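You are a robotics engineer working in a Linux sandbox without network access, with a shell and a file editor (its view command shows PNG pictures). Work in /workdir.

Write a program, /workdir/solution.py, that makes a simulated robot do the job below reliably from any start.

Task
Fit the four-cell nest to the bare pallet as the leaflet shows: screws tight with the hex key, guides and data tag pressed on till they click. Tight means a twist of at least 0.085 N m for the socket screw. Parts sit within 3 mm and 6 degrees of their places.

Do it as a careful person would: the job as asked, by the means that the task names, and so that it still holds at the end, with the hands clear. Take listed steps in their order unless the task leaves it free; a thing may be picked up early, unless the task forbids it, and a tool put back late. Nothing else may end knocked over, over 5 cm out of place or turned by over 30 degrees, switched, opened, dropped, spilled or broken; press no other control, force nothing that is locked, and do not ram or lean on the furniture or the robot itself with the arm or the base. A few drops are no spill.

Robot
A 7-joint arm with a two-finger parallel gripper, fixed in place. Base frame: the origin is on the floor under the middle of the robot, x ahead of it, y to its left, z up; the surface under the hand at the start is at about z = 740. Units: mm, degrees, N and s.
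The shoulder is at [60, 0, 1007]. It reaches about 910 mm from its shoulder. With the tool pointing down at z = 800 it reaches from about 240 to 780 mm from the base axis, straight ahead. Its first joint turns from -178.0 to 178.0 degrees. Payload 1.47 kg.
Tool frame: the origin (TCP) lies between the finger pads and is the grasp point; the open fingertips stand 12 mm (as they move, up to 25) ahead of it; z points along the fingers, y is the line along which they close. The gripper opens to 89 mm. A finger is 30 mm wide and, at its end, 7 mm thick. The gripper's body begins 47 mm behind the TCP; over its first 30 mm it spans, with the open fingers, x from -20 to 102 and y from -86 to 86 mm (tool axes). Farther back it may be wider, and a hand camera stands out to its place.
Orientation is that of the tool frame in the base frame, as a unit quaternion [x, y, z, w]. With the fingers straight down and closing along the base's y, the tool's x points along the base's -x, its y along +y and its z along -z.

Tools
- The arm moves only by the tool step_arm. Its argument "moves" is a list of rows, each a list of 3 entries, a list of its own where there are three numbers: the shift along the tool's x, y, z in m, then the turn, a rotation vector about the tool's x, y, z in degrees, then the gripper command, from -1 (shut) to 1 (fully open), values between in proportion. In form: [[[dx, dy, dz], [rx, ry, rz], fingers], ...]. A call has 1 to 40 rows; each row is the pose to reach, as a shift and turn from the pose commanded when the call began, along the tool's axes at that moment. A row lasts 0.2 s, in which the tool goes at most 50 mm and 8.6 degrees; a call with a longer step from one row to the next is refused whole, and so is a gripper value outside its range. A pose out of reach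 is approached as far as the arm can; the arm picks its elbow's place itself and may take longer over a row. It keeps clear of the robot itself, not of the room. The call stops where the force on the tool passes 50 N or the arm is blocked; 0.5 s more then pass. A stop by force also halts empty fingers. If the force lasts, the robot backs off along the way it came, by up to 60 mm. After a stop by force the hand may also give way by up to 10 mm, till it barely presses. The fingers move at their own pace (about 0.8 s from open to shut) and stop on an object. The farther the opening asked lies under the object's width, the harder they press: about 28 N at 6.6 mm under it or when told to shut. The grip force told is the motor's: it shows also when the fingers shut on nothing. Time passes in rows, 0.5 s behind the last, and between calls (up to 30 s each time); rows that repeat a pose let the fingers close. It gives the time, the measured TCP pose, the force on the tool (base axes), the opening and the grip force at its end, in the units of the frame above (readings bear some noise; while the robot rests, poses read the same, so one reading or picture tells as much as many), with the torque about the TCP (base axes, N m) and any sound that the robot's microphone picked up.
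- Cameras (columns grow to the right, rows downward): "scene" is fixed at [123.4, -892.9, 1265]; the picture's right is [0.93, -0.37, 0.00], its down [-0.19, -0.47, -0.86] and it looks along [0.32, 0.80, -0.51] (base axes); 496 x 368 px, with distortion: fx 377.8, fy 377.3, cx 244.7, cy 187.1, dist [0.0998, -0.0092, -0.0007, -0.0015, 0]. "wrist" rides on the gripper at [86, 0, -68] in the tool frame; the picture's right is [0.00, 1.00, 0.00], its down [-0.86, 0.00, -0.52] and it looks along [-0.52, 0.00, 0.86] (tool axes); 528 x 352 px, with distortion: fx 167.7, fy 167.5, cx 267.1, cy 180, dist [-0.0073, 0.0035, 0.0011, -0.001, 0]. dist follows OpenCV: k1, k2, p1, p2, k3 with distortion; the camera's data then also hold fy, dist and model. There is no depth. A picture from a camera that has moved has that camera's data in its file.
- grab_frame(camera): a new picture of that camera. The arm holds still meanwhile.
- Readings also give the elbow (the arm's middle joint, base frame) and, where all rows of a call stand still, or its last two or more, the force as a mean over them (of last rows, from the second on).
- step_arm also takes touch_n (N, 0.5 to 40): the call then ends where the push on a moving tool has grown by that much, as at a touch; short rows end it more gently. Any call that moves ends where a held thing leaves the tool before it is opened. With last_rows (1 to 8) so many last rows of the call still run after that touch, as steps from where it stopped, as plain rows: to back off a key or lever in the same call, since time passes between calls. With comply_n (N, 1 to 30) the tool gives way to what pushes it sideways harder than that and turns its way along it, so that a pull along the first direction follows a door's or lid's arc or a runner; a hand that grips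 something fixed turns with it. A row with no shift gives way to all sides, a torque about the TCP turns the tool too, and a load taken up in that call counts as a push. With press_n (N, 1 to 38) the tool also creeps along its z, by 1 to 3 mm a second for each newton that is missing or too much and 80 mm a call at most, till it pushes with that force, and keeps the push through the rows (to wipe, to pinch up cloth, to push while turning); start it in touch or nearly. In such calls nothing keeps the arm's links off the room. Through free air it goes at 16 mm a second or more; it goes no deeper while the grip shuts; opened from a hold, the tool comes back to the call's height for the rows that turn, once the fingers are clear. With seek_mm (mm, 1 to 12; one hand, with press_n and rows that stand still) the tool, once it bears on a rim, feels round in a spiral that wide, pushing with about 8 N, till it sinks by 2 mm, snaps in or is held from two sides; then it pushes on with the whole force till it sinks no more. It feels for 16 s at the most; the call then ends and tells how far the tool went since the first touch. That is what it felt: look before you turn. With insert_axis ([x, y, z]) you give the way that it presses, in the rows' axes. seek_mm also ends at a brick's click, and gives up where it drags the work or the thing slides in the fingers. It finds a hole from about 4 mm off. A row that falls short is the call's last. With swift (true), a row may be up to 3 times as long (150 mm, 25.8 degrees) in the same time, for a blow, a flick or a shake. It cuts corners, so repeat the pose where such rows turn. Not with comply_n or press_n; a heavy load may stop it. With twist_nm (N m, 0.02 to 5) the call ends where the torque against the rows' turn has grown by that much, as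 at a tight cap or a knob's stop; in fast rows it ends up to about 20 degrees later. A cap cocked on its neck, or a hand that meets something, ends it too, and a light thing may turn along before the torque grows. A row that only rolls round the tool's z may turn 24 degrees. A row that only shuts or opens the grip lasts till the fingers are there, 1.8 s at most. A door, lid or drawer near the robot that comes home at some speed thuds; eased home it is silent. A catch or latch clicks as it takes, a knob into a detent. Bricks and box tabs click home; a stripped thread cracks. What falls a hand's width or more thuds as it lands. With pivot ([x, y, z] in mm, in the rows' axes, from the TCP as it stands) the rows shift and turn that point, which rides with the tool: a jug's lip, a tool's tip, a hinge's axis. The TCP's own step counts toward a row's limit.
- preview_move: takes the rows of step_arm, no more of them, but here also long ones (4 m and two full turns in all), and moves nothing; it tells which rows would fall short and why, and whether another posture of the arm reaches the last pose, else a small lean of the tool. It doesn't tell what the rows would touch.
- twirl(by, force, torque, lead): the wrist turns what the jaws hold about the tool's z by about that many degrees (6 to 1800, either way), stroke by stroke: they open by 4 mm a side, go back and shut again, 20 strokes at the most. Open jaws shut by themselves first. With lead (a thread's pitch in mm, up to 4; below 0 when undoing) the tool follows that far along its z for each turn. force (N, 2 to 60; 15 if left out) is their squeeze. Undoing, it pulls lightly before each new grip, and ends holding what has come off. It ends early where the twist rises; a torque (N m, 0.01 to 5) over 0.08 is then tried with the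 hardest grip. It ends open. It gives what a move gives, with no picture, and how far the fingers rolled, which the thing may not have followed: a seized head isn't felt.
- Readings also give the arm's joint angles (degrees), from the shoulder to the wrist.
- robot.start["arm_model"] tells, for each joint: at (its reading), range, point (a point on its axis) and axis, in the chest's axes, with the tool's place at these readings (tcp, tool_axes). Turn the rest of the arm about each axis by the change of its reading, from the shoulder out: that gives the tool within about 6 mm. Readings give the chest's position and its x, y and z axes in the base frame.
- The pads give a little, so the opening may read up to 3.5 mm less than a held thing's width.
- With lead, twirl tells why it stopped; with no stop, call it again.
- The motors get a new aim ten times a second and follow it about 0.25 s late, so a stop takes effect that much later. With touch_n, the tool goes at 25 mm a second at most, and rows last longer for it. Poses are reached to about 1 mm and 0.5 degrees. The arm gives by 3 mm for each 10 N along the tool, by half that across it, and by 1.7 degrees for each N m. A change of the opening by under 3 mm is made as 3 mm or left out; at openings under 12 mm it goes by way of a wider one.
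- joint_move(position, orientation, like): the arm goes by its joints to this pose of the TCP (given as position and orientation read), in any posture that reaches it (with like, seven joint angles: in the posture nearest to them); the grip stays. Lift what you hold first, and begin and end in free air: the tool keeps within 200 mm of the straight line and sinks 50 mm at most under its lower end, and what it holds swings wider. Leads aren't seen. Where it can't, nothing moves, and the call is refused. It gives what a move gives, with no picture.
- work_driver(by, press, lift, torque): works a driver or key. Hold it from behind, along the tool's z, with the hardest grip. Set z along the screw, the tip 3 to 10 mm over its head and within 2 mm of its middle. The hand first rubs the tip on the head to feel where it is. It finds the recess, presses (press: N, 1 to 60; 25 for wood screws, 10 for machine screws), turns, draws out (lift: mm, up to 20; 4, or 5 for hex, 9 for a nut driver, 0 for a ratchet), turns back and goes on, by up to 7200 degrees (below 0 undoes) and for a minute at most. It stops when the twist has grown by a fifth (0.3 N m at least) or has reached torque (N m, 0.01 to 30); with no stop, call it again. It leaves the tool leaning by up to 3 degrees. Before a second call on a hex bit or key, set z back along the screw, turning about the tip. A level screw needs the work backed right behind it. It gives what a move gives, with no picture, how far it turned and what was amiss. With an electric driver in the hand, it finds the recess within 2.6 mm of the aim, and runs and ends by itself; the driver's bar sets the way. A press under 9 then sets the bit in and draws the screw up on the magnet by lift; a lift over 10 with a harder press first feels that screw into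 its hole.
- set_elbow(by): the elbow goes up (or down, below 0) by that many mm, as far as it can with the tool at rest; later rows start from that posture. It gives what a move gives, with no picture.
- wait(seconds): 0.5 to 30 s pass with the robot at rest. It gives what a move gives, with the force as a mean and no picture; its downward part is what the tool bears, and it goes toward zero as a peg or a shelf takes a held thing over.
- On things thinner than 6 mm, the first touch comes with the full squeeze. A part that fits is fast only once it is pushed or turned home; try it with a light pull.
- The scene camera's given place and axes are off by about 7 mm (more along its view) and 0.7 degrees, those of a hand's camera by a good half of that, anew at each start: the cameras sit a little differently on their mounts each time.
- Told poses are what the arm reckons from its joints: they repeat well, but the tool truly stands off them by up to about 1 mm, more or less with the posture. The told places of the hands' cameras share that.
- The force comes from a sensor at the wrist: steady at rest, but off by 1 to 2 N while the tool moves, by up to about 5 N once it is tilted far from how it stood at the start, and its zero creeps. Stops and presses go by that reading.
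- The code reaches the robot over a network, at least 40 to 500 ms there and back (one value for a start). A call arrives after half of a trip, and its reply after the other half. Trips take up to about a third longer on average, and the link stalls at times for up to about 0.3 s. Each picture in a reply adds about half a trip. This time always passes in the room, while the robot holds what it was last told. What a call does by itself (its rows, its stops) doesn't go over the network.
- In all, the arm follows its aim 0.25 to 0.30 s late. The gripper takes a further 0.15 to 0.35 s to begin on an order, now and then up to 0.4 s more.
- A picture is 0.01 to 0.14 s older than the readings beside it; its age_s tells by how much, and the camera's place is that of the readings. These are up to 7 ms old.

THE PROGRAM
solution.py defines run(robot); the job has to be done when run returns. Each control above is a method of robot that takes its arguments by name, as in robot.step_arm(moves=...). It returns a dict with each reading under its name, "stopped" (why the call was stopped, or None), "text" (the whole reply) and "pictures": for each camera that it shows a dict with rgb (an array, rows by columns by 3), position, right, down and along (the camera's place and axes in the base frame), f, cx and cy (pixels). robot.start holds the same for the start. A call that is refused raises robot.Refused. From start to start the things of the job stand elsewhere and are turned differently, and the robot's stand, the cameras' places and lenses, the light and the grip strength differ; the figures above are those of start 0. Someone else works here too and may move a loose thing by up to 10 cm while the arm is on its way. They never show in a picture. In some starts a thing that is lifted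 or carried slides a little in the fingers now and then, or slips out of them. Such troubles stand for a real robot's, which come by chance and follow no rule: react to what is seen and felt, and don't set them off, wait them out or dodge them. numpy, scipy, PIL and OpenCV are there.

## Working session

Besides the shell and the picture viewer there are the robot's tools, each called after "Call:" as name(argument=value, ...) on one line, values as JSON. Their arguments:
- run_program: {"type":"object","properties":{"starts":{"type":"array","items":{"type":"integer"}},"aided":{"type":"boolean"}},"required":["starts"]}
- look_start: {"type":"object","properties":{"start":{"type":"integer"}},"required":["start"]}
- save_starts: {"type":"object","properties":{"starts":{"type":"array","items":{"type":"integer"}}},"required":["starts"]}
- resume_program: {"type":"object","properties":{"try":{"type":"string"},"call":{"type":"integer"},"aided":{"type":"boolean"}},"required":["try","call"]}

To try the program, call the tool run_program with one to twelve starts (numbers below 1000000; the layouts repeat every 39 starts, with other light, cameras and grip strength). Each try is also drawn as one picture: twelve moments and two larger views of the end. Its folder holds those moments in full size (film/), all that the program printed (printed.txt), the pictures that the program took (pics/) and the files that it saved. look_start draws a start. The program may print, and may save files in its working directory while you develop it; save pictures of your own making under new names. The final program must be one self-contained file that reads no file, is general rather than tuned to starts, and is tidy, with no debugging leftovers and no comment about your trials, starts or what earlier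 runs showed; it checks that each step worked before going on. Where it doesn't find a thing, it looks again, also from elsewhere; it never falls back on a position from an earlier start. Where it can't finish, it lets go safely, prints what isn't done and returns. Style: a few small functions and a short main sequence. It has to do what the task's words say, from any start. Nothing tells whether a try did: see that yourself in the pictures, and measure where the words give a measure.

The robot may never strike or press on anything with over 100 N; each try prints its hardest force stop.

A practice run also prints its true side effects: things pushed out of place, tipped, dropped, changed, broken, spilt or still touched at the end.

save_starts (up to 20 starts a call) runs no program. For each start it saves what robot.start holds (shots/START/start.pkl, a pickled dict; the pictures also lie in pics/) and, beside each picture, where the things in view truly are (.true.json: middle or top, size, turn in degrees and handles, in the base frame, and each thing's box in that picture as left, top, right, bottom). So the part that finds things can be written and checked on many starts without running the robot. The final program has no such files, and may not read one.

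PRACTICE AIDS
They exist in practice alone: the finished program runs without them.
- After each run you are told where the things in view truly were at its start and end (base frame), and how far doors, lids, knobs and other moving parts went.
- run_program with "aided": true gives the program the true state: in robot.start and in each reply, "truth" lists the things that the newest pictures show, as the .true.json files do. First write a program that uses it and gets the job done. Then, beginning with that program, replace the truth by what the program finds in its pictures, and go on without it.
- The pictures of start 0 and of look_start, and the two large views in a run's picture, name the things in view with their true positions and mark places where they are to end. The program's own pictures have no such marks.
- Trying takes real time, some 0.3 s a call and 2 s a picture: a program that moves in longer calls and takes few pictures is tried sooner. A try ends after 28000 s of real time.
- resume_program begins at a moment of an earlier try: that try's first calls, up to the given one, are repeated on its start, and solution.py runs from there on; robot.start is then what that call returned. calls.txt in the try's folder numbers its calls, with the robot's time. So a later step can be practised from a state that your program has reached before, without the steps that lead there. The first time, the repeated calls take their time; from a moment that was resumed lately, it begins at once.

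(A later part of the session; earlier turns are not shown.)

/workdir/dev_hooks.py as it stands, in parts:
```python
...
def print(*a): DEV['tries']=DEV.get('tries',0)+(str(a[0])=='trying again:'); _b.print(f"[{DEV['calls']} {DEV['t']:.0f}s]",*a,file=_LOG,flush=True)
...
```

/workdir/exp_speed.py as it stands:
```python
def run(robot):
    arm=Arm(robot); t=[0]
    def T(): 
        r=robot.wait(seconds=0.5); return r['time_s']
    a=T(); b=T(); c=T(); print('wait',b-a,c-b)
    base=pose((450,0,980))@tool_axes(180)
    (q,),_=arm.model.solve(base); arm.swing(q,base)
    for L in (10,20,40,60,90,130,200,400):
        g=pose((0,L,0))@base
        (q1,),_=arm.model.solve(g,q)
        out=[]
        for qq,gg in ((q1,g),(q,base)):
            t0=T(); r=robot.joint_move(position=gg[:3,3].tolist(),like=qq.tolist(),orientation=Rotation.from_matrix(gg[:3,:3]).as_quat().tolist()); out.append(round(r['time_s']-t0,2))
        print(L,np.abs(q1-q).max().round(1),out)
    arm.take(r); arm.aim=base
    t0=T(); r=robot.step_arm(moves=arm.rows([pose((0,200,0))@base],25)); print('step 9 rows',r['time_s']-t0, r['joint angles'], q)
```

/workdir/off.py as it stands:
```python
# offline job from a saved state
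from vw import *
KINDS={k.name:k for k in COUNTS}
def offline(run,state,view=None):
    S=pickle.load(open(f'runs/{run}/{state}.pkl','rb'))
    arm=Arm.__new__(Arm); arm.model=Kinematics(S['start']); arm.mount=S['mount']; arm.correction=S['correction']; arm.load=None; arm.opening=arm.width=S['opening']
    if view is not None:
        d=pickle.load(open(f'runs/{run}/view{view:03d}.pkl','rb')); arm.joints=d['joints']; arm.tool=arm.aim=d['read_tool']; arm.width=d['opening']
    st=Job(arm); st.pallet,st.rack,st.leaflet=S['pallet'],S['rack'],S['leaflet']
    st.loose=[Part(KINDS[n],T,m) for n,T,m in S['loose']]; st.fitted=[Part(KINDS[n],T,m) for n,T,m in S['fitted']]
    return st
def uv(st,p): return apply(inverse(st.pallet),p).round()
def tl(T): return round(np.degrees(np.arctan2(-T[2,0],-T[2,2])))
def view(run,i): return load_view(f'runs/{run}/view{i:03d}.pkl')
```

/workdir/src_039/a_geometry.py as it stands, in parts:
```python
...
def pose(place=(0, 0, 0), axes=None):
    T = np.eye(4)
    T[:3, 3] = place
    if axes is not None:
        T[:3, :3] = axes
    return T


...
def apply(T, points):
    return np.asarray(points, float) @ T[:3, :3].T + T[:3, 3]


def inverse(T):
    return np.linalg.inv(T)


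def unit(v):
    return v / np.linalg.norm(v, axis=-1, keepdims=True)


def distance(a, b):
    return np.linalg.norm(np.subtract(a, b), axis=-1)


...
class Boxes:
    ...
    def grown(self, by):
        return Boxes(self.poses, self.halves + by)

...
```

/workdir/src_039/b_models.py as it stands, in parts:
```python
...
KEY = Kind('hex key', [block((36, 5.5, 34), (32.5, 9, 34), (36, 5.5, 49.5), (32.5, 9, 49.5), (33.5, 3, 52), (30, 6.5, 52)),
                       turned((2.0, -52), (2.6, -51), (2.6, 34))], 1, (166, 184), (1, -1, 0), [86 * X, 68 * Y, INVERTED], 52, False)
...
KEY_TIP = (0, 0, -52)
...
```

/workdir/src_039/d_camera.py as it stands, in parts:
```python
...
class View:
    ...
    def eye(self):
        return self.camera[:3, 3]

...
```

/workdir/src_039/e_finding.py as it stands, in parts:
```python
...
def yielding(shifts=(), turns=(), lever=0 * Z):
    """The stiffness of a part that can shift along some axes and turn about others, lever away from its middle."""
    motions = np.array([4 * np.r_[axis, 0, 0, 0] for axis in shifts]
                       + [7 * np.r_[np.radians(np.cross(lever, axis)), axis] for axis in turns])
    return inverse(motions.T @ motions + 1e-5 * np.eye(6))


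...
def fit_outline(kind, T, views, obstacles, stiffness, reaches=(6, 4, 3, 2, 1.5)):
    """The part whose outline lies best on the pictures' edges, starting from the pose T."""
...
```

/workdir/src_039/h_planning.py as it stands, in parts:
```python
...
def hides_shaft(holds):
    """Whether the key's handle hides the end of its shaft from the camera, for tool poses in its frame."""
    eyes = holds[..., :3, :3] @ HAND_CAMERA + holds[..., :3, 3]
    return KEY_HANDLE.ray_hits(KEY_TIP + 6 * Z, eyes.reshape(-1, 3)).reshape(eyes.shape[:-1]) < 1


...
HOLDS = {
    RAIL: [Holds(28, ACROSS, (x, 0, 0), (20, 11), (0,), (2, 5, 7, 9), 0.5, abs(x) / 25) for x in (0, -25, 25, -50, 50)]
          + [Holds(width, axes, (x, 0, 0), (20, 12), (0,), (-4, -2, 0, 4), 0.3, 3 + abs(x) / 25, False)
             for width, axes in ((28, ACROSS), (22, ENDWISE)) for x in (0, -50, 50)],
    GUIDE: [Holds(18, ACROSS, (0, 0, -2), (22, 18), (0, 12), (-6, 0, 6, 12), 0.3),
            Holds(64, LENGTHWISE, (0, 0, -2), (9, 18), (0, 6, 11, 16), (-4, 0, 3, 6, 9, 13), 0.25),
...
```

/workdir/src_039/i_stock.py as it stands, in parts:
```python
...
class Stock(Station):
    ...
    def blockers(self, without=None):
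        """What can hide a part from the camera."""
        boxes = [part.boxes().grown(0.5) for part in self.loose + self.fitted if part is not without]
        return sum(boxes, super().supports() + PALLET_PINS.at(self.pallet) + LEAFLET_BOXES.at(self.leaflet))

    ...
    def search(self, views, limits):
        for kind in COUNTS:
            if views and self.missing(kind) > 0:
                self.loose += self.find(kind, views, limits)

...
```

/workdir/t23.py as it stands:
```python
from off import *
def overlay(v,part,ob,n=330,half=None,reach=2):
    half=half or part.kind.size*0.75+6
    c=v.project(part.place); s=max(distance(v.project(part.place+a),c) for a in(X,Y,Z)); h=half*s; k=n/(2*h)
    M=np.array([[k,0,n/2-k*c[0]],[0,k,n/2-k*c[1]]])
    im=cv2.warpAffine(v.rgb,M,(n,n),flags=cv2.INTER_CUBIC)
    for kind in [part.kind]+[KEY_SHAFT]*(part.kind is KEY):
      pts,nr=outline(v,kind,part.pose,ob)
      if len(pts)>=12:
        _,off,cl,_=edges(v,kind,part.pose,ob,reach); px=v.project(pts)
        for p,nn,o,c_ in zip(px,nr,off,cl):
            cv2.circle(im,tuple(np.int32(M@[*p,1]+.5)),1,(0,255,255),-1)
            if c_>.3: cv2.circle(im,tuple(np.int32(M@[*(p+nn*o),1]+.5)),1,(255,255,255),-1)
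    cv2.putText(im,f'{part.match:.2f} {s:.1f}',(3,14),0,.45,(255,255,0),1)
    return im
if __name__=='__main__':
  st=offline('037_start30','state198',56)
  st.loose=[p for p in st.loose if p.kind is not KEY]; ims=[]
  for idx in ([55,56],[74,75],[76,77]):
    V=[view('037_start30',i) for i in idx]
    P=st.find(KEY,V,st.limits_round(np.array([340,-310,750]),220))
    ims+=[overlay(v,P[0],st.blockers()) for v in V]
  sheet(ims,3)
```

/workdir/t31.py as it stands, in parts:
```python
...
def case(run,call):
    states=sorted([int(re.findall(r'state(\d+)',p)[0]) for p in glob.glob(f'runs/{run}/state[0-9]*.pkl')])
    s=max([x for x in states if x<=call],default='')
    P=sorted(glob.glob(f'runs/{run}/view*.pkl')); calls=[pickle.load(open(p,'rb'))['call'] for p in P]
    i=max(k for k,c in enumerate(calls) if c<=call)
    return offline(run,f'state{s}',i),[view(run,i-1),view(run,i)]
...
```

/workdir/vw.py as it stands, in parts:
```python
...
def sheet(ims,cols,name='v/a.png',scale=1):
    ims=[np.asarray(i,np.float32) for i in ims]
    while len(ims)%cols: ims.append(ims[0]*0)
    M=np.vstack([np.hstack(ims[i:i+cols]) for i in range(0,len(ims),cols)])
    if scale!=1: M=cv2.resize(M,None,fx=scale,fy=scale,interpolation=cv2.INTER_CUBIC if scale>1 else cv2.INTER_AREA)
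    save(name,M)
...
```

```bash
cd /workdir; sed -i 's/tool_axes(180)/tool_axes(20)/' exp_speed.py; ./build.sh exp_speed.py; cat src/c_kinematics.py
```

```text
2292 solution.py
# ---------------------------------------------------------------- kinematics

MOST_BEND = 166.0       # of the elbow, before the arm comes too near to itself
MOST_STRETCH = 644.0    # from the shoulder to the wrist


class Kinematics:
    """The arm's model, for many postures at once."""

    def __init__(self, start):
        model = start['arm_model']
        chest = pose(start['chest position'], np.array(start['chest axes']).T)
        self.zero = np.array(model['at'])
        self.limits = np.array(model['range']) + [4, -4]
        self.limits[3, 1] = MOST_BEND
        self.points = apply(chest, model['point'])
        self.axes = unit(np.array(model['axis']) @ chest[:3, :3].T)
        self.tool = chest @ pose(model['tcp'], Rotation.from_matrix(np.array(model['tool_axes']).T).as_matrix())
        self.shoulder = self.points[1]

    def forward(self, q):
        """Tool poses, and a point on and the direction of each joint's axis."""
        T = np.tile(np.eye(4), (len(q), 1, 1))
        points, axes = [], []
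        for i, (point, axis) in enumerate(zip(self.points, self.axes)):
            points.append(T[:, :3, :3] @ point + T[:, :3, 3])
            axes.append(T[:, :3, :3] @ axis)
            K = np.cross(np.eye(3), axis)
            angle = np.radians(q[:, i] - self.zero[i])[:, None, None]
            step = np.tile(np.eye(4), (len(q), 1, 1))
            step[:, :3, :3] += np.sin(angle) * K + (1 - np.cos(angle)) * (K @ K)
            step[:, :3, 3] = point - step[:, :3, :3] @ point
            T = T @ step
        return T @ self.tool, np.stack(points, 1), np.stack(axes, 1)

    def solve(self, goals, seeds=None):
        """Elbow-up postures for the goals, and their strain; it is infinite where out of reach."""
        goals = np.reshape(goals, (-1, 4, 4))
        if seeds is None:
            bearing = heading(goals[:, :3, 3] - 200 * goals[:, :3, 2] - self.shoulder)
            seeds = np.tile([0.0, 10, 0, 110, 0, 60, 0], (len(goals), 1))
            seeds[:, 0], seeds[:, 6] = bearing, wrapped(bearing - heading(goals[:, :3, 1]) - 90)
        q = np.array(np.broadcast_to(seeds, (len(goals), 7)))
        for step in range(24):
            tool, points, axes = self.forward(q)
            spin = Rotation.from_matrix(goals[:, :3, :3] @ tool[:, :3, :3].transpose(0, 2, 1)).as_rotvec()
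            error = np.hstack([goals[:, :3, 3] - tool[:, :3, 3], 250 * spin])
            J = np.concatenate([np.cross(axes, tool[:, None, :3, 3] - points), 250 * axes], 2).transpose(0, 2, 1)
            wish = -np.radians(q) * [0, 0, 0.3, 0, 0.05, 0, 0] * (step < 16)
            missing = error - np.einsum('nij,nj->ni', J, wish)
            damped = J @ J.transpose(0, 2, 1) + 100 * np.eye(6)
            change = wish + np.einsum('nij,ni->nj', J, np.linalg.solve(damped, missing[..., None])[..., 0])
            q += np.degrees(change / np.maximum(1, np.abs(change).max(1, keepdims=True) / 0.4))
            q[:, :6] = np.clip(q[:, :6], *self.limits[:6].T)
        q[:, 6] = wrapped(q[:, 6])
        room = np.minimum(q - self.limits[:, 0], self.limits[:, 1] - q).min(1)
        stretch = distance(points[:, 5], self.shoulder)
        strain = np.maximum(0, 1 - room / 20) + np.maximum(0, (stretch - 590) / 40) + np.maximum(0, 1 - np.abs(q[:, 5]) / 15)
        return q, np.where((np.linalg.norm(error, axis=1) < 1) & (room >= 0) & (stretch < MOST_STRETCH), strain, np.inf)

    def wrist_boxes(self, q):
        """Cubes round the wrist and the forearm."""
        points = self.forward(q)[1]
        poses = np.tile(np.eye(4), (len(q), 2, 1, 1))
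        poses[:, 0, :3, 3] = points[:, 5]
        poses[:, 1, :3, 3] = 0.65 * points[:, 5] + 0.35 * points[:, 3]
        return Boxes(poses, np.full((2, 3), 55.0))
```

Call:
run_program(starts=[0], aided=true)

```text
start 0: the program ran to its end; ended at 57 s after 38 calls; force stops 0; side effects: none; picture: runs/041_start0/film.png
truly, at the start (base frame, mm): nest rail middle [519.0, 174.0, 751.0], turned 4.0 degrees; stop post middle [311.0, -234.0, 756.0], turned 119.0 degrees; stop post middle [311.0, -291.0, 756.0], turned -89.0 degrees; nest rail middle [511.0, 317.0, 751.0], turned -4.0 degrees; stop post middle [657.0, -139.0, 756.0], turned 44.0 degrees; stop post middle [457.0, -456.0, 760.0], turned -85.0 degrees; coding peg middle [340.0, -381.0, 759.0], turned -109.0 degrees; side guide middle [317.0, 158.0, 749.0], turned -61.0 degrees; socket screw middle [729.0, -316.0, 744.0], turned 1.0 degrees; socket screw middle [492.0, -517.0, 748.0], turned -168.0 degrees; side guide middle [310.0, -96.0, 749.0], turned 179.0 degrees; socket screw middle [314.0, -510.0, 744.0], turned -126.0 degrees; socket screw middle [312.0, -329.0, 744.0], turned 171.0 degrees; data tag middle [321.0, 8.0, 748.0], turned 53.0 degrees; bare pallet middle [492.0, -95.0, 761.0], turned -90.0 degrees; leaflet middle [797.0, -40.0, 873.0], turned -93.0 degrees
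truly, at the end (base frame, mm): nest rail middle [519.0, 174.0, 751.0], turned 4.0 degrees; stop post middle [311.0, -234.0, 756.0], turned 119.0 degrees; stop post middle [311.0, -291.0, 756.0], turned -89.0 degrees; nest rail middle [511.0, 317.0, 751.0], turned -4.0 degrees; stop post middle [657.0, -139.0, 756.0], turned 44.0 degrees; stop post middle [457.0, -456.0, 760.0], turned -85.0 degrees; coding peg middle [340.0, -381.0, 759.0], turned -109.0 degrees; side guide middle [317.0, 158.0, 749.0], turned -61.0 degrees; socket screw middle [729.0, -316.0, 744.0], turned 1.0 degrees; socket screw middle [492.0, -517.0, 748.0], turned -168.0 degrees; side guide middle [310.0, -96.0, 749.0], turned 179.0 degrees; socket screw middle [314.0, -510.0, 744.0], turned -126.0 degrees; socket screw middle [312.0, -329.0, 744.0], turned 171.0 degrees; data tag middle [321.0, 8.0, 748.0], turned 53.0 degrees; bare pallet middle [492.0, -95.0, 761.0], turned -90.0 degrees; leaflet middle [797.0, -40.0, 873.0], turned -93.0 degrees
```

```bash
cd /workdir; cat runs/041_start0/log.txt
```

```text
[0 0s] wait 1.2999999999999998 1.2000000000000002
[0 0s] 10 1.4 [1.0, 1.0]
[0 0s] 20 2.9 [1.1, 1.0]
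[0 0s] 40 5.8 [1.1, 1.1]
[0 0s] 60 8.6 [1.1, 1.2]
[0 0s] 90 12.8 [1.3, 1.4]
[0 0s] 130 18.2 [2.1, 1.3]
[0 0s] 200 27.0 [1.5, 2.3]
[0 0s] 400 46.3 [2.7, 2.7]
[0 0s] step 9 rows 3.3999999999999986 [10.9, -6.4, 15.6, 121.7, 1.7, 64.6, 5.5] [ -0.05 -15.72  -0.   131.07   0.01  64.65 -20.02]
```

```bash
cd /workdir; f() { grep -v "rub \|pressed\|near " runs/$1/log.txt | awk -F'[[ ]' -v a=$2 -v b=$3 '$2>=a && $2<=b' | sed -E 's/ +/ /g' | cut -c1-${4:-190}; }; f 039_start40 136 275 | head -50; echo; f 039_start70 380 410; echo; f 039_start45 855 870 400
```

```text
[136 208s] DONE screw true-est [-0.17 -0.51 0.06] tilt 0 0.0 yaw 144.0 -90.0 
[136 208s] === advance screw [108. -45. 16.]
[141 215s] SHOVE screw [373. 192. -26.] [-15. 0. 0.] False 0 -25
[145 252s] felt -1.6
[153 261s] SHOVE screw [373. 192. -26.] [-13. 5. 0.] False 50 26
[159 304s] felt -1.8
[167 314s] SHOVE screw [371. 194. -26.] [-15. 15. 0.] False 50 26
[173 352s] felt -1.7
[182 364s] SHOVE screw [366. 197. -26.] [-15. 0. 0.] False 0 -25
[187 399s] felt -1.3
[196 410s] SHOVE screw [364. 197. -26.] [ 6. 14. 0.] False 0 25
[202 448s] felt -1.4
[212 464s] SHOVE screw [364. 197. -26.] [-21. 0. 0.] False 0 -25
[217 499s] felt -1.2
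[226 511s] SHOVE screw [364. 197. -26.] [ 6. 14. 0.] False 0 25
[232 551s] felt -1.1
[242 566s] take screw [364. 198. -26.] m0.83 cost 7.7 w 10 17 tilts 41 42 to [-165. 70. 4.] view 55
[248 584s] felt -0.7
[251 588s] width 4.9
[255 597s] felt -0.0
[261 606s] take screw [-164. 71. 4.] m0.83 cost 2.4 w 10 25 tilts -63 22 to [108. -45. 23.] view 58
[266 614s] felt -0.5
[269 617s] width 9.5
[274 622s] hold screw true-est [0.17 0.78 0.03] tilt 1 0.1 yaw -121.0 -105.0 ('in tool', array([-0.8, 0. , 0.3]))
[274 622s] inhand fit 59 [-2.2 0.3 1. ] [-0.4 0.5 -0. ] 0.81 tilt 23

[381 810s] DONE hex key true-est [ 0.8 -0.35 0.46] tilt 0 0.0 yaw 45.0 45.1 
[381 810s] === advance side guide [ 0. 86. 20.]
[388 820s] take side guide [ 154. -176. -20.] m0.80 cost 4.0 w 64 79 tilts 32 -60 to [-165. -70. 20.] view 86
[388 820s] trying again: there is no room for the hand
[392 827s] take side guide [ 154. -176. -20.] m0.81 cost 4.6 w 64 79 tilts -39 53 to [-165. -70. 20.] view 88
[392 827s] trying again: there is no room for the hand
[396 835s] take side guide [ 153. -176. -20.] m0.85 cost 1.3 w 64 79 tilts 6 8 to [150. -85. 9.] view 90
[402 847s] felt None
[404 850s] width 64.0
[407 856s] felt 2.1

[857 1632s] DONE coding peg true-est [ 0.39 0.97 -0.04] tilt 0 0.0 yaw -120.0 -45.0 
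[857 1632s] === advance data tag [-180. 0. 8.]
[866 1646s] take data tag [-202. -186. -22.] m0.77 cost 0.6 w 32 47 tilts 0 0 to [-180. 0. 8.] view 167
```

```bash
cd /workdir; cat > rng.sh <<'E'
#!/bin/bash
# rng.sh run from to [width] [exclude]
grep -v -E "${5:-rub |pressed|near |felt}" runs/$1/log.txt | awk -F'[[ ]' -v a=$2 -v b=$3 '$2>=a && $2<=b' | sed -E 's/ +/ /g' | cut -c1-${4:-190}
E
chmod +x rng.sh; ./rng.sh 039_start45 258 375; echo; ./rng.sh 039_start48 428 690
```

```text
[259 468s] width 18.0
[260 471s] MOVED hex key [677.0, 133.0, 845.0] 45.0 -> [608.0, 199.0, 771.0] 46.0 115
[261 471s] joint_move {} [622.4, 220.4, 912.2] F [0.5, 2.2, 1.0] w 0.0 ['stopped: the held thing left the tool']
[261 471s] trying again: it slipped out of the fingers
[261 471s] LOOK FOR {'hex key': 1} view 61
[267 478s] still missing {}
[267 478s] === advance hex key [390. 30. 26.]
[271 488s] take hex key [294. 27. 3.] m0.84 cost 1.5 w 72 87 tilts -11 19 to [-290. 50. -23.] view 66
[278 502s] width 72.0
[280 506s] MOVED hex key [204.0, 628.0, 836.0] 75.0 -> [206.0, 628.0, 787.0] 75.0 83
[281 509s] MOVED hex key [206.0, 628.0, 787.0] 75.0 -> [206.0, 628.0, 748.0] 75.0 84
[289 518s] take hex key [-292. 50. -23.] m0.63 cost 3.2 w 72 87 tilts -33 53 to [390. 30. 26.] view 69
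[295 530s] MOVED hex key [206.0, 628.0, 749.0] 75.0 -> [206.0, 628.0, 794.0] 75.0 90
[296 530s] width 72.0
[298 535s] key tip in tool [72.6 0.4 67.6]
[298 535s] hold hex key true-est [ 1.24 -1.15 1.26] tilt 1 5.1 yaw -135.0 45.0 ('in tool', array([-2. , 0.1, 0.6]))
[344 597s] way in False
[344 597s] trying again: the hex key does not go in
[345 598s] PUT BACK
[346 604s] MOVED hex key [541.0, 467.0, 842.0] 147.0 -> [206.0, 629.0, 789.0] 76.0 82
[347 606s] MOVED hex key [206.0, 629.0, 789.0] 76.0 -> [206.0, 629.0, 750.0] 76.0 82
[355 615s] take hex key [-294. 51. -23.] m0.64 cost 3.1 w 72 87 tilts 26 -60 to [390. 30. 26.] view 73
[362 631s] MOVED hex key [206.0, 630.0, 749.0] 76.0 -> [206.0, 629.0, 794.0] 76.0 90
[363 631s] width 72.4
[365 636s] key tip in tool [-80.7 -0.3 56.5]
[365 636s] hold hex key true-est [-0.57 0.3 2.78] tilt 4 3.9 yaw -135.0 44.7 ('in tool', array([ 2.1, 0.2, -1.9]))
[373 649s] DONE hex key true-est [ 1.35 -0.1 -0.04] tilt 0 0.0 yaw -135.0 45.0 

[429 882s] is_tight True eased to -0.02 free -0.02
[430 884s] DONE screw true-est [-0.18 -0.4 -4.74] tilt 0 0.0 yaw -2.0 -45.0 
[430 884s] === advance hex key [390. 30. 26.]
[430 884s] PUT BACK
[430 887s] MOVED hex key [271.0, 432.0, 884.0] -9.0 -> [723.0, 19.0, 757.0] 89.0 90
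[431 887s] joint_move {} [678.1, 136.3, 909.7] F [-0.1, 0.0, -0.8] w 0.0 ['stopped: the held thing left the tool']
[431 887s] trying again: it slipped out of the fingers
[431 887s] LOOK FOR {'hex key': 1} view 90
[431 890s] MOVED hex key [723.0, 19.0, 757.0] 89.0 -> [710.0, 18.0, 749.0] 90.0 90
[437 894s] still missing {}
[442 907s] take hex key [494. -29. -22.] m0.60 cost 1.9 w 72 87 tilts -15 -19 to [150. 85. 7.] view 95
[449 924s] MOVED hex key [710.0, 18.0, 749.0] 90.0 -> [710.0, 18.0, 794.0] 90.0 90
[450 924s] width 71.8
[452 930s] MOVED hex key [546.0, 341.0, 822.0] 45.0 -> [547.0, 341.0, 782.0] 45.0 86
[453 932s] MOVED hex key [547.0, 341.0, 782.0] 45.0 -> [547.0, 341.0, 777.0] 45.0 86
[461 943s] take hex key [150. 86. 9.] m0.81 cost 3.2 w 72 87 tilts -38 53 to [390. 30. 26.] view 98
[469 954s] width 71.8
[473 959s] key tip in tool [76.1 0.2 64.9]
[473 959s] hold hex key true-est [ 2.44 -1.92 1.61] tilt 0 7.9 yaw 45.0 45.1 ('in tool', array([-3.2, 0.4, 1.5]))
[519 1019s] way in False
[519 1019s] trying again: the hex key does not go in
[520 1020s] PUT BACK
[523 1028s] MOVED hex key [548.0, 340.0, 820.0] 45.0 -> [549.0, 340.0, 781.0] 45.0 82
[531 1040s] take hex key [153. 85. 9.] m0.72 cost 3.3 w 72 87 tilts 31 -60 to [390. 30. 26.] view 102
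[538 1050s] width 71.8
[542 1056s] key tip in tool [-84.4 -0.3 64.2]
[542 1056s] hold hex key true-est [ 0. -0.33 4.46] tilt 1 3.5 yaw 45.0 45.2 ('in tool', array([ 4. , 0.2, -2. ]))
[547 1063s] trying again: the hex key does not go in
[548 1064s] PUT BACK
[551 1072s] MOVED hex key [552.0, 336.0, 823.0] 45.0 -> [553.0, 336.0, 783.0] 45.0 88
[552 1074s] MOVED hex key [553.0, 336.0, 783.0] 45.0 -> [553.0, 337.0, 778.0] 45.0 88
[559 1084s] take hex key [157. 86. 9.] m0.80 cost 6.6 w 72 87 tilts -38 53 to [390. 30. 26.] view 106
[567 1096s] width 71.8
[571 1101s] key tip in tool [77.4 -0.1 70.1]
[571 1101s] hold hex key true-est [ 2.08 -2.39 2.25] tilt 1 6.5 yaw 45.0 45.0 ('in tool', array([-3.7, -0.2, 1.1]))
[617 1158s] way in False
[617 1158s] trying again: the hex key does not go in
[618 1160s] PUT BACK
[621 1167s] MOVED hex key [554.0, 335.0, 821.0] 44.0 -> [554.0, 335.0, 781.0] 44.0 83
[629 1178s] take hex key [160. 87. 9.] m0.68 cost 6.5 w 72 87 tilts 31 -60 to [390. 30. 26.] view 110
[636 1189s] width 71.8
[640 1194s] key tip in tool [-77.7 -0.4 63.2]
[640 1194s] hold hex key true-est [-0.69 0.42 1.9 ] tilt 1 0.8 yaw 45.0 45.2 ('in tool', array([ 1.3, 0.2, -1.6]))
[643 1201s] MOVED hex key [677.0, 133.0, 830.0] 45.0 -> [677.0, 133.0, 797.0] 45.0 0
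[648 1206s] DONE hex key true-est [-0.18 0.48 0.26] tilt 0 0.0 yaw 45.0 45.0 
[648 1206s] === advance side guide [ 0. 86. 20.]
[654 1214s] take side guide [ 47. -173. -10.] m0.86 cost 0.3 w 64 79 tilts 15 15 to [ 0. 86. 20.] view 115
[663 1228s] width 63.8
[666 1231s] hold side guide true-est [-0.9 -0.25 0.26] tilt 0 0.1 yaw -45.0 -45.1 ('in tool', array([-0.8, -0.5, -0. ]))
[666 1231s] inhand fit 116 [-0.7 0.1 -0.4] [-0.2 -0.2 -0. ] 0.82 tilt 15
[671 1238s] step_arm {'press_n': 10, 'seek_mm': 4} [443.0, 449.7, 795.5] F [0.0, -0.5, 1.0] w 63.8 ['the tool went since the first touch: [0.7, 1.0, -10.6]', 'stopped in row 5: it sank and b
[671 1238s] way in True
[681 1254s] step_arm {'press_n': 35} [442.6, 448.3, 834.1] F [-11.4, -13.9, 35.1] w 0.0 ['heard: snap']
[684 1257s] DONE side guide true-est [0.17 0.72 0.26] tilt 0 0.0 yaw -45.0 -45.0 
[684 1257s] === advance side guide [ -0. -86. 20.]
[688 1267s] take side guide [ 153. -190. -21.] m0.86 cost 3.1 w 64 79 tilts 30 -60 to [-165. 70. 20.] view 120
```

```bash
cd /workdir; cat > t33.py <<'E'
from t23 import *
from t31 import case
import re
ims=[]
for run in sorted(glob.glob('runs/03[789]_start*')):
    run=run[5:]; w=None
    for l in open(f'runs/{run}/log.txt'):
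        m=re.search(r'take hex key .* w (\S+) \S+ tilts (\S+) (\S+) to \[(.*?)\]',l)
        if m: w=float(m[1]); goal=np.array(m[4].split(),float); first=True
        m=re.match(r'\[(\d+) .*key tip in tool \[(.*?)\]',l)
        if not m or not first: continue
        first=False; tip=np.array(m[2].split(),float)
        if abs(tip[0])<9: continue
        st,V=case(run,int(m[1])); v=V[1]; v.hand=v.hand.grown(-1.5)
        st.loose=[p for p in st.loose if p.kind is not KEY]
        t=[t for t in v.truth if t['name']=='hex key'][0]
        H=np.vstack([h.poses[np.isfinite(h.costs)] for h in HOLDS[KEY] if h.width==w]); K=v.tool@inverse(H)
        good=K[:,2,2]>0.999; K=K[good]
        if not len(K): print(run,m[1],'none'); continue
        T=K[distance(K[:,:3,3],t['centre']).argmin()]
        x,y,z,_=v.tool[:3].T; ob=st.blockers()
        stay=fit_outline(KEY,T,[v],ob,np.eye(6)*1e9,(1.5,))
        in_pads = yielding([x, y / 3, z], [x / 3, y], apply(v.tool, 12 * Z) - T[:3, 3])
        fits=[fit_outline(KEY, pose(s * z) @ T, [v], ob, in_pads) for s in (0, 7, 14)]; f=max(fits,key=lambda p:p.match)
        piv=fit_outline(KEY,T,[v],ob,yielding([],[y],apply(v.tool,12*Z)-T[:3,3]))
        h=unit(np.cross(y,Z))
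        R=lambda P:'m%.2f tip %.1f %.1f tilt %.1f'%(P.match,(apply(P.pose,KEY_TIP)-t['centre'])@h,(apply(P.pose,KEY_TIP)-t['centre'])@y,P.pose[:3,2]@h*57.3)
        print(run,m[1],w,apply(inverse(v.tool)@T,KEY_TIP).round(),hides_shaft(inverse(T)@v.tool),'true tilt',t['tilt'],'c',((t['centre']-T[:3,3])@h).round(1),'| stay',R(stay),'| fit',R(f),'| pivot',R(piv))
        ims.append(overlay(v,stay,ob,n=300,half=75))
sheet(ims,5)
E
python3 t33.py
```

```text
037_start26 255 18.0 [ 25.  -0. 103.] False true tilt 1 c -0.4 | stay m0.61 tip 0.3 0.3 tilt 0.1 | fit m0.76 tip 0.4 -0.5 tilt -0.3 | pivot m0.61 tip 0.3 0.3 tilt 0.1
037_start26 328 18.0 [ 25.  -0. 103.] False true tilt 0 c -0.1 | stay m0.70 tip 0.3 -0.3 tilt -0.3 | fit m0.80 tip 0.8 -0.3 tilt -0.4 | pivot m0.71 tip 1.0 -0.3 tilt -0.7
038_start27 206 18.0 [-25.  -0. 103.] True true tilt 0 c 0.9 | stay m0.64 tip -0.8 -0.3 tilt -0.1 | fit m0.80 tip 3.2 -2.3 tilt -1.7 | pivot m0.64 tip -0.6 -0.3 tilt -0.3
038_start27 478 72.0 [ 12.  -0. 100.] False true tilt 1 c 0.5 | stay m0.66 tip -0.2 0.5 tilt -0.3 | fit m0.86 tip -1.1 -0.1 tilt -0.5 | pivot m0.79 tip 11.7 0.5 tilt -7.9
038_start30 253 72.0 [67. -0. 73.] False true tilt 18 c 0.9 | stay m0.32 tip -1.0 -0.3 tilt 0.1 | fit m0.80 tip -17.0 -1.2 tilt 18.4 | pivot m0.49 tip 21.5 -0.3 tilt -14.1
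038_start30 301 72.0 [61.  0. 82.] False true tilt 2 c -1.3 | stay m0.63 tip 1.1 -0.5 tilt 0.2 | fit m0.78 tip 0.8 -0.7 tilt -3.3 | pivot m0.64 tip -2.3 -0.5 tilt 2.2
038_start30 522 18.0 [-25.   0. 109.] True true tilt 1 c -0.3 | stay m0.49 tip 0.3 -0.8 tilt 0.0 | fit m0.81 tip 2.4 -4.5 tilt -0.7 | pivot m0.53 tip -3.8 -0.8 tilt 2.4
038_start30 693 18.0 [-67.   0.  78.] True true tilt 1 c -0.9 | stay m0.48 tip 1.1 -0.8 tilt -0.3 | fit m0.74 tip -0.6 -1.0 tilt -0.1 | pivot m0.61 tip -19.3 -0.8 tilt 12.1
038_start34 234 18.0 [-36.   0.  99.] True true tilt 0 c 0.4 | stay m0.64 tip -0.5 -1.0 tilt 0.1 | fit m0.76 tip 1.9 -2.5 tilt -1.6 | pivot m0.66 tip -4.2 -1.0 tilt 2.3
038_start34 442 18.0 [-36.  -0.  99.] True true tilt 1 c 1.6 | stay m0.68 tip -1.7 -1.2 tilt 0.1 | fit m0.80 tip 5.5 1.0 tilt -3.8 | pivot m0.70 tip 0.7 -1.2 tilt -1.4
038_start34 603 18.0 [36.  0. 99.] False true tilt 1 c -2.0 | stay m0.62 tip 2.1 0.8 tilt -0.0 | fit m0.80 tip 0.5 0.1 tilt 0.6 | pivot m0.65 tip -1.0 0.8 tilt 1.9
039_start40 306 18.0 [ 25.  -0. 103.] False true tilt 1 c -0.7 | stay m0.74 tip 0.8 0.7 tilt -0.1 | fit m0.81 tip 1.0 0.3 tilt -0.1 | pivot m0.75 tip 0.8 0.7 tilt -0.1
039_start40 557 18.0 [ 25.   0. 103.] False true tilt 1 c -0.9 | stay m0.69 tip 1.0 -0.0 tilt -0.2 | fit m0.81 tip 1.9 0.1 tilt -0.9 | pivot m0.69 tip -0.1 -0.0 tilt 0.5
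039_start45 298 72.0 [69. -0. 71.] False true tilt 1 c 1.2 | stay m0.52 tip -1.2 -0.5 tilt -0.0 | fit m0.72 tip -5.7 -0.1 tilt 5.3 | pivot m0.60 tip -12.8 -0.5 tilt 7.3
039_start45 365 72.0 [-76.   0.  58.] False true tilt 4 c 0.6 | stay m0.36 tip -0.6 0.5 tilt -0.0 | fit m0.80 tip 2.8 0.1 tilt -4.2 | pivot m0.27 tip 3.4 0.5 tilt -2.6
039_start48 473 72.0 [69.  0. 73.] False true tilt 0 c -1.0 | stay m0.55 tip 0.8 0.1 tilt 0.2 | fit m0.74 tip -9.7 0.3 tilt 7.9 | pivot m0.68 tip -13.9 0.1 tilt 9.4
039_start48 542 72.0 [-82.   0.  63.] False true tilt 1 c -2.8 | stay m0.30 tip 2.9 -0.3 tilt -0.1 | fit m0.82 tip 2.6 -0.5 tilt -3.3 | pivot m0.30 tip 3.2 -0.3 tilt -0.3
039_start48 571 72.0 [69.  0. 73.] False true tilt 1 c 1.3 | stay m0.39 tip -1.4 0.8 tilt 0.0 | fit m0.75 tip -8.4 0.7 tilt 6.5 | pivot m0.63 tip -31.2 0.8 tilt 18.5
039_start48 640 72.0 [-76.  -0.  63.] False true tilt 1 c 1.1 | stay m0.67 tip -0.9 -0.3 tilt -0.2 | fit m0.84 tip -2.0 -0.7 tilt -0.2 | pivot m0.69 tip 2.5 -0.3 tilt -2.3
039_start68 223 72.0 [-12.   0. 100.] False true tilt 0 c 0.5 | stay m0.77 tip -0.7 -0.5 tilt 0.2 | fit m0.81 tip -0.5 -0.5 tilt 0.9 | pivot m0.76 tip -9.0 -0.5 tilt 5.5
```

View /workdir/v/a.png

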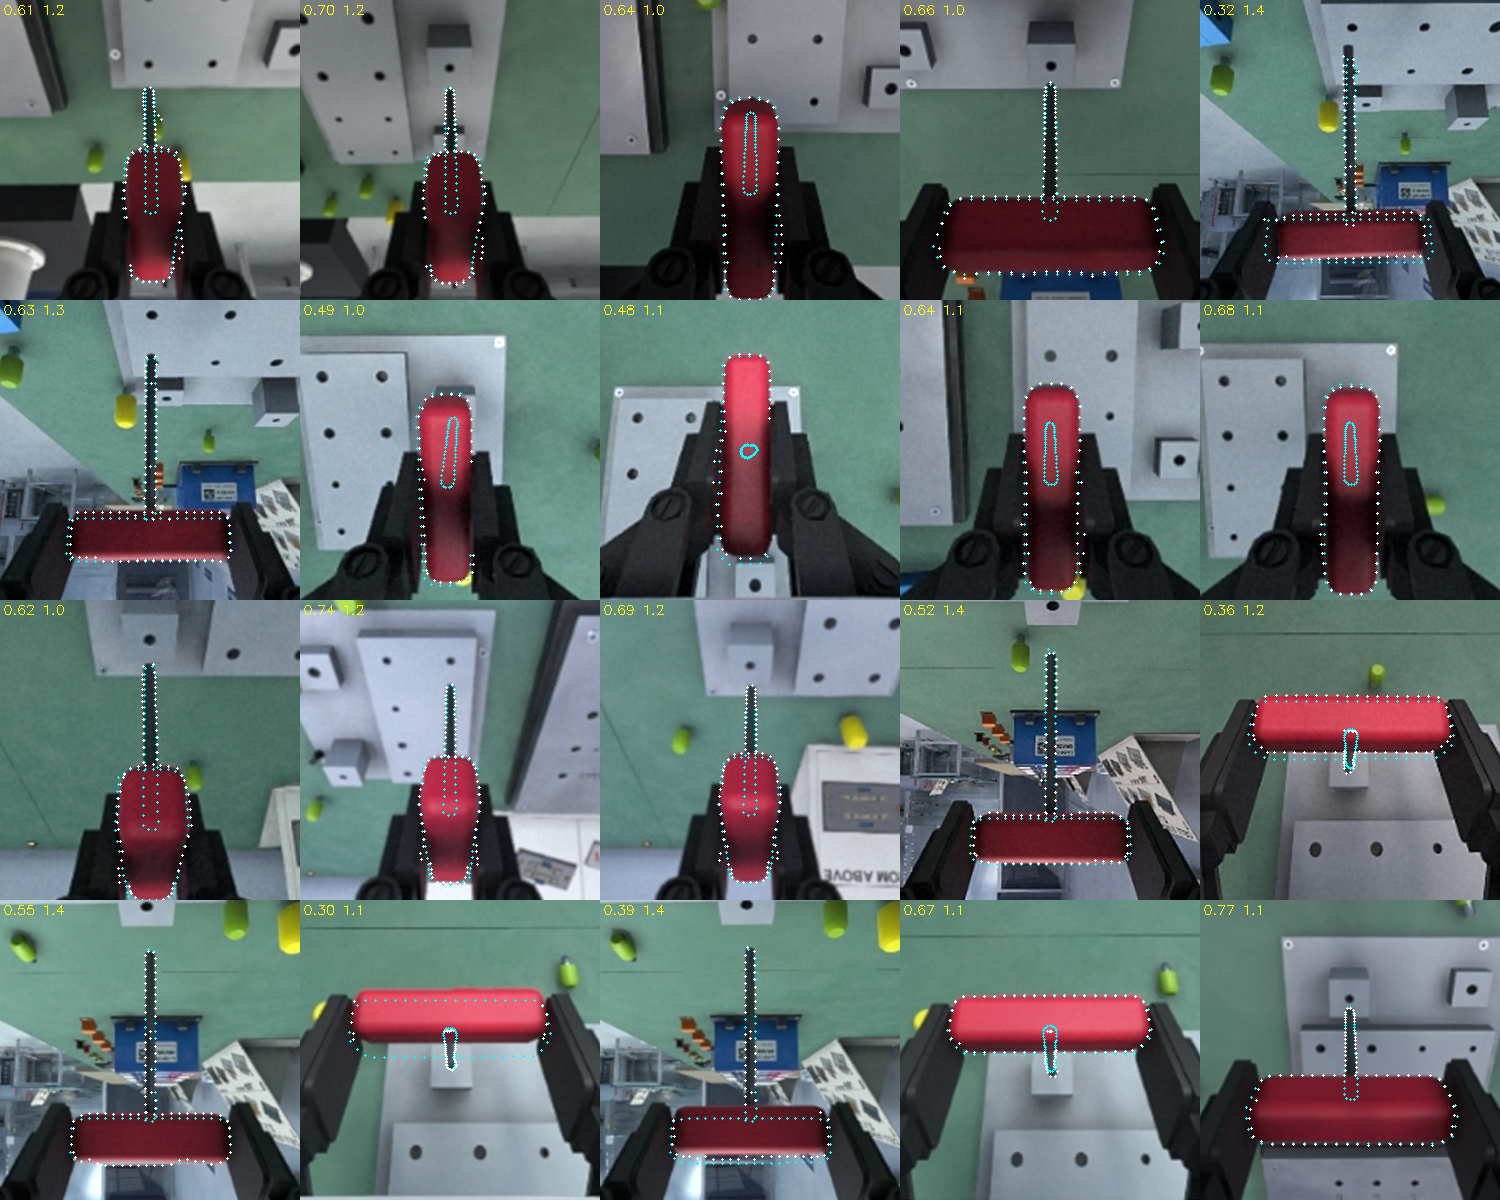

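```bash
cd /workdir && wc -l src/*.py && cat build.sh && cat src/f_arm.py
```

```text
   171 src/a_geometry.py
   151 src/b_models.py
    69 src/c_kinematics.py
   161 src/d_camera.py
   318 src/e_finding.py
   189 src/f_arm.py
   178 src/g_station.py
   275 src/h_planning.py
   147 src/i_stock.py
   187 src/j_handling.py
   351 src/k_job.py
    25 src/z_main.py
  2222 total
#!/bin/bash
# build.sh [exp file]  -> dev build ; build.sh final -> clean build
cd /workdir
if [ "$1" = final ]; then cat src/[a-z]_*.py > solution.py
else cat src/[a-z]_*.py dev_hooks.py $@ > solution.py; fi
python3 -m py_compile solution.py && wc -l solution.py
# ---------------------------------------------------------------- moving the arm

GIVE = 0.3      # mm by which the arm gives to each newton along the tool
DETOURS = [apply(turn(Z * side), (aside, 0, up)) for up in (50, 110, 180, 260)
           for aside, side in [(0, 0)] + [(up * 0.7, side) for side in range(0, 360, 60)]]


class Dropped(Trouble):
    """The held thing has left the fingers."""


class Refused(Trouble):
    """The robot would not make a move."""


class Arm:
    """The robot, moved by poses in the base frame."""

    def __init__(self, robot):
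        self.robot = robot
        self.model = Kinematics(robot.start)
        self.clicks = 0
        self.take(robot.start)
        self.aim = self.tool
        self.opening = FULL_OPENING
        self.load = None        # the held part, with its pose in the tool's frame
        self.held_width = 0.0
        self.mount = inverse(self.tool) @ View(robot.start['pictures']['wrist'], self.width, self.tool).told
        self.correction = np.eye(4)

    def take(self, reply):
        self.tool = pose(reply['position'], Rotation.from_quat(reply['orientation']).as_matrix())
        self.joints = np.array(reply['joint angles'], float)
        self.width = reply['width']
        self.force = np.array(reply['wrist_force'], float)
        self.twist = reply['moment'][2]
        self.clicks += any(line.startswith('heard') and ('snap' in line or 'click' in line) for line in reply['text'].split('\n'))
        return reply['stopped']

    def call(self, control, **arguments):
        """Run one of the robot's controls; returns why it stopped, or None."""
        try:
            stopped = self.take(getattr(self.robot, control)(**arguments))
        except self.robot.Refused as refusal:
            raise Refused(f'{control} was refused: {refusal}') from None
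        if stopped:
            self.aim = self.tool
        if self.load is not None and (self.width < 1.5 or 'left the tool' in str(stopped)):
            self.load = None
            raise Dropped('it slipped out of the fingers')
        return stopped

    def row(self, goal):
        return [(apply(inverse(self.aim), goal[:3, 3]) / 1000).tolist(), rotation_between(self.aim, goal).tolist(),
                float(np.clip(2 * self.opening / FULL_OPENING - 1, -1, 1))]

    def rows(self, goals, stride):
        rows, last = [], self.aim
        for goal in goals:
            spin = rotation_between(last, goal)
            count = int(max(distance(goal[:3, 3], last[:3, 3]) / stride, np.linalg.norm(spin) / 8)) + 1
            for part in np.arange(1, count + 1) / count:
                place = last[:3, 3] + part * (goal[:3, 3] - last[:3, 3])
                rows.append(self.row(pose(place, (last @ turn(spin * part))[:3, :3])))
            last = goal
        return rows

    def move(self, *goals, stride=40.0, touch=None):
        """Go through the goals on straight lines. Returns False where it stopped at a touch."""
        rows = self.rows(goals, stride)
        self.aim = goals[-1]
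        stopped = self.call('step_arm', moves=rows, **({'touch_n': touch} if touch else {}))
        if stopped and 'as much as was asked' not in stopped:
            raise Trouble(f'the arm stopped: {stopped}')
        return not stopped

    def away(self, tool, height):
        """The pose from which the hand comes down to the tool pose, and to which it leaves it."""
        return backed(tool, height) if self.load is None else raised(tool, height)

    def rise(self, height, stride=40.0):
        self.move(self.away(self.aim, height), stride=stride)

    def grip(self, opening):
        self.opening = opening
        self.call('step_arm', moves=[self.row(self.aim)])

    def press(self, force, seconds=1.0, **options):
        self.rub([self.aim] * round(seconds * 5), force, **options)

    def rub(self, tools, force, **options):
        """Go through the tool poses, one a row, while pushing straight down with a force; below zero it pulls."""
        stopped = self.call('step_arm', moves=[self.row(tool) for tool in tools], press_n=abs(force),
                            insert_axis=(-np.sign(force) * Z @ self.aim[:3, :3]).tolist(), **options)
        if stopped or 'seek_mm' in options:
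            self.aim = self.tool
        else:
            self.aim = raised(tools[-1], self.tool[2, 3] - GIVE * force - tools[-1][2, 3])
        return stopped

    def look(self):
        picture = self.robot.grab_frame(camera='wrist')['pictures']['wrist']
        return View(picture, self.width, self.tool).locate(self.mount, self.correction)

    def body(self, *openings):
        """The hand and its load; with openings, the room that the fingers take while they move between those."""
        openings = openings or [self.width]
        hand = hand_boxes(min(openings), max(openings))
        return hand if self.load is None else hand + self.load.boxes()

    def clearance(self, q, obstacles, *openings):
        """How far hand, load and wrist keep from the obstacles in each posture."""
        return np.minimum(self.body(*openings).at(self.model.forward(q)[0]).gap(obstacles),
                          self.model.wrist_boxes(q).gap(obstacles))

    def free_above(self, tool, joints, obstacles, opening):
        """How far above the tool pose the hand has room to swing and to take the opening, and the posture there."""
        heights = np.arange(0, 121, 10.0)
        q, strain = self.model.solve([self.away(tool, height) for height in heights], joints)
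        q[0], strain[0] = joints, 0
        passing = self.clearance(q, obstacles, opening)
        open_way = np.logical_and.accumulate(np.isfinite(strain) & (passing > min(passing[0], 2) - 1))
        room = self.clearance(q, obstacles, self.width, opening)
        i = np.where(open_way, np.minimum(room, 12) - heights / 100, -np.inf).argmax()
        return heights[i], q[i]

    def route(self, joints, obstacles):
        """Postures that lead to the given one, round the obstacles."""
        ends = np.array([self.joints, joints])
        margin = min(16.0, self.clearance(ends, obstacles).min() - 3)

        def is_clear(a, b):
            return self.clearance(np.linspace(a, b, int(np.abs(b - a).max() / 3) + 4), obstacles).min() >= margin

        if is_clear(*ends):
            return [joints]
        detours = []
        for end, tool in zip(ends, self.model.forward(ends)[0]):
            q, strain = self.model.solve([pose(shift) @ tool for shift in DETOURS], end)
            detours.append([(0, end)] + [(np.linalg.norm(shift) + 40 * cost, stop) for shift, stop, cost
                                         in zip(DETOURS, q, strain) if np.isfinite(cost) and is_clear(end, stop)])
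        for (first, a), (second, b) in sorted(itertools.product(*detours), key=lambda way: way[0][0] + way[1][0])[:300]:
            if is_clear(a, b):
                return [stop for length, stop in ((first, a), (second, b)) if length] + [joints]
        raise Trouble('there is no clear way')

    def swing(self, joints, goal=None):
        """Go by the joints, in halves where the tool would swing far out or sink."""
        tools = self.model.forward(np.linspace(self.joints, joints, 13))[0]
        places = tools[:, :3, 3]
        if (distance(places, np.linspace(places[0], places[-1], 13)).max() > 120
                or places[:, 2].min() < places[[0, -1], 2].min() - 30):
            self.swing((self.joints + joints) / 2)
            return self.swing(joints, goal)
        self.aim = tools[-1] if goal is None else goal
        try:
            stopped = self.call('joint_move', position=self.aim[:3, 3].tolist(), like=joints.tolist(),
                                orientation=Rotation.from_matrix(self.aim[:3, :3]).as_quat().tolist())
        except Refused:
            goal, self.aim = self.aim, self.tool
            if np.abs(joints - self.joints).max() < 20:
                return self.move(goal)
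            self.swing((self.joints + joints) / 2)
            return self.swing(joints, goal)
        if stopped:
            raise Trouble(f'the arm stopped: {stopped}')

    def travel(self, goal, obstacles, joints=None, opening=None):
        """Go to the goal round the obstacles. The fingers take the opening before the last stretch."""
        if joints is None:
            (joints,), (strain,) = self.model.solve(goal)
            if not np.isfinite(strain):
                raise Trouble('the pose is out of reach')
        arrival, joints = self.free_above(goal, joints, obstacles, self.width if opening is None else opening)
        if self.clearance(joints[None], obstacles, self.width, self.width if opening is None else opening)[0] < -1:
            raise Trouble('there is no room for the hand')
        departure, _ = self.free_above(self.aim, self.joints, obstacles, self.width)
        if departure > 0:
            self.rise(departure, stride=20)
        *over, _ = self.route(joints, obstacles)
        for stop in over:
            self.swing(stop)
        self.swing(joints, self.away(goal, arrival))
        if opening is not None:
            self.grip(opening)
        if arrival > 0:
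            self.move(goal, stride=20)
```

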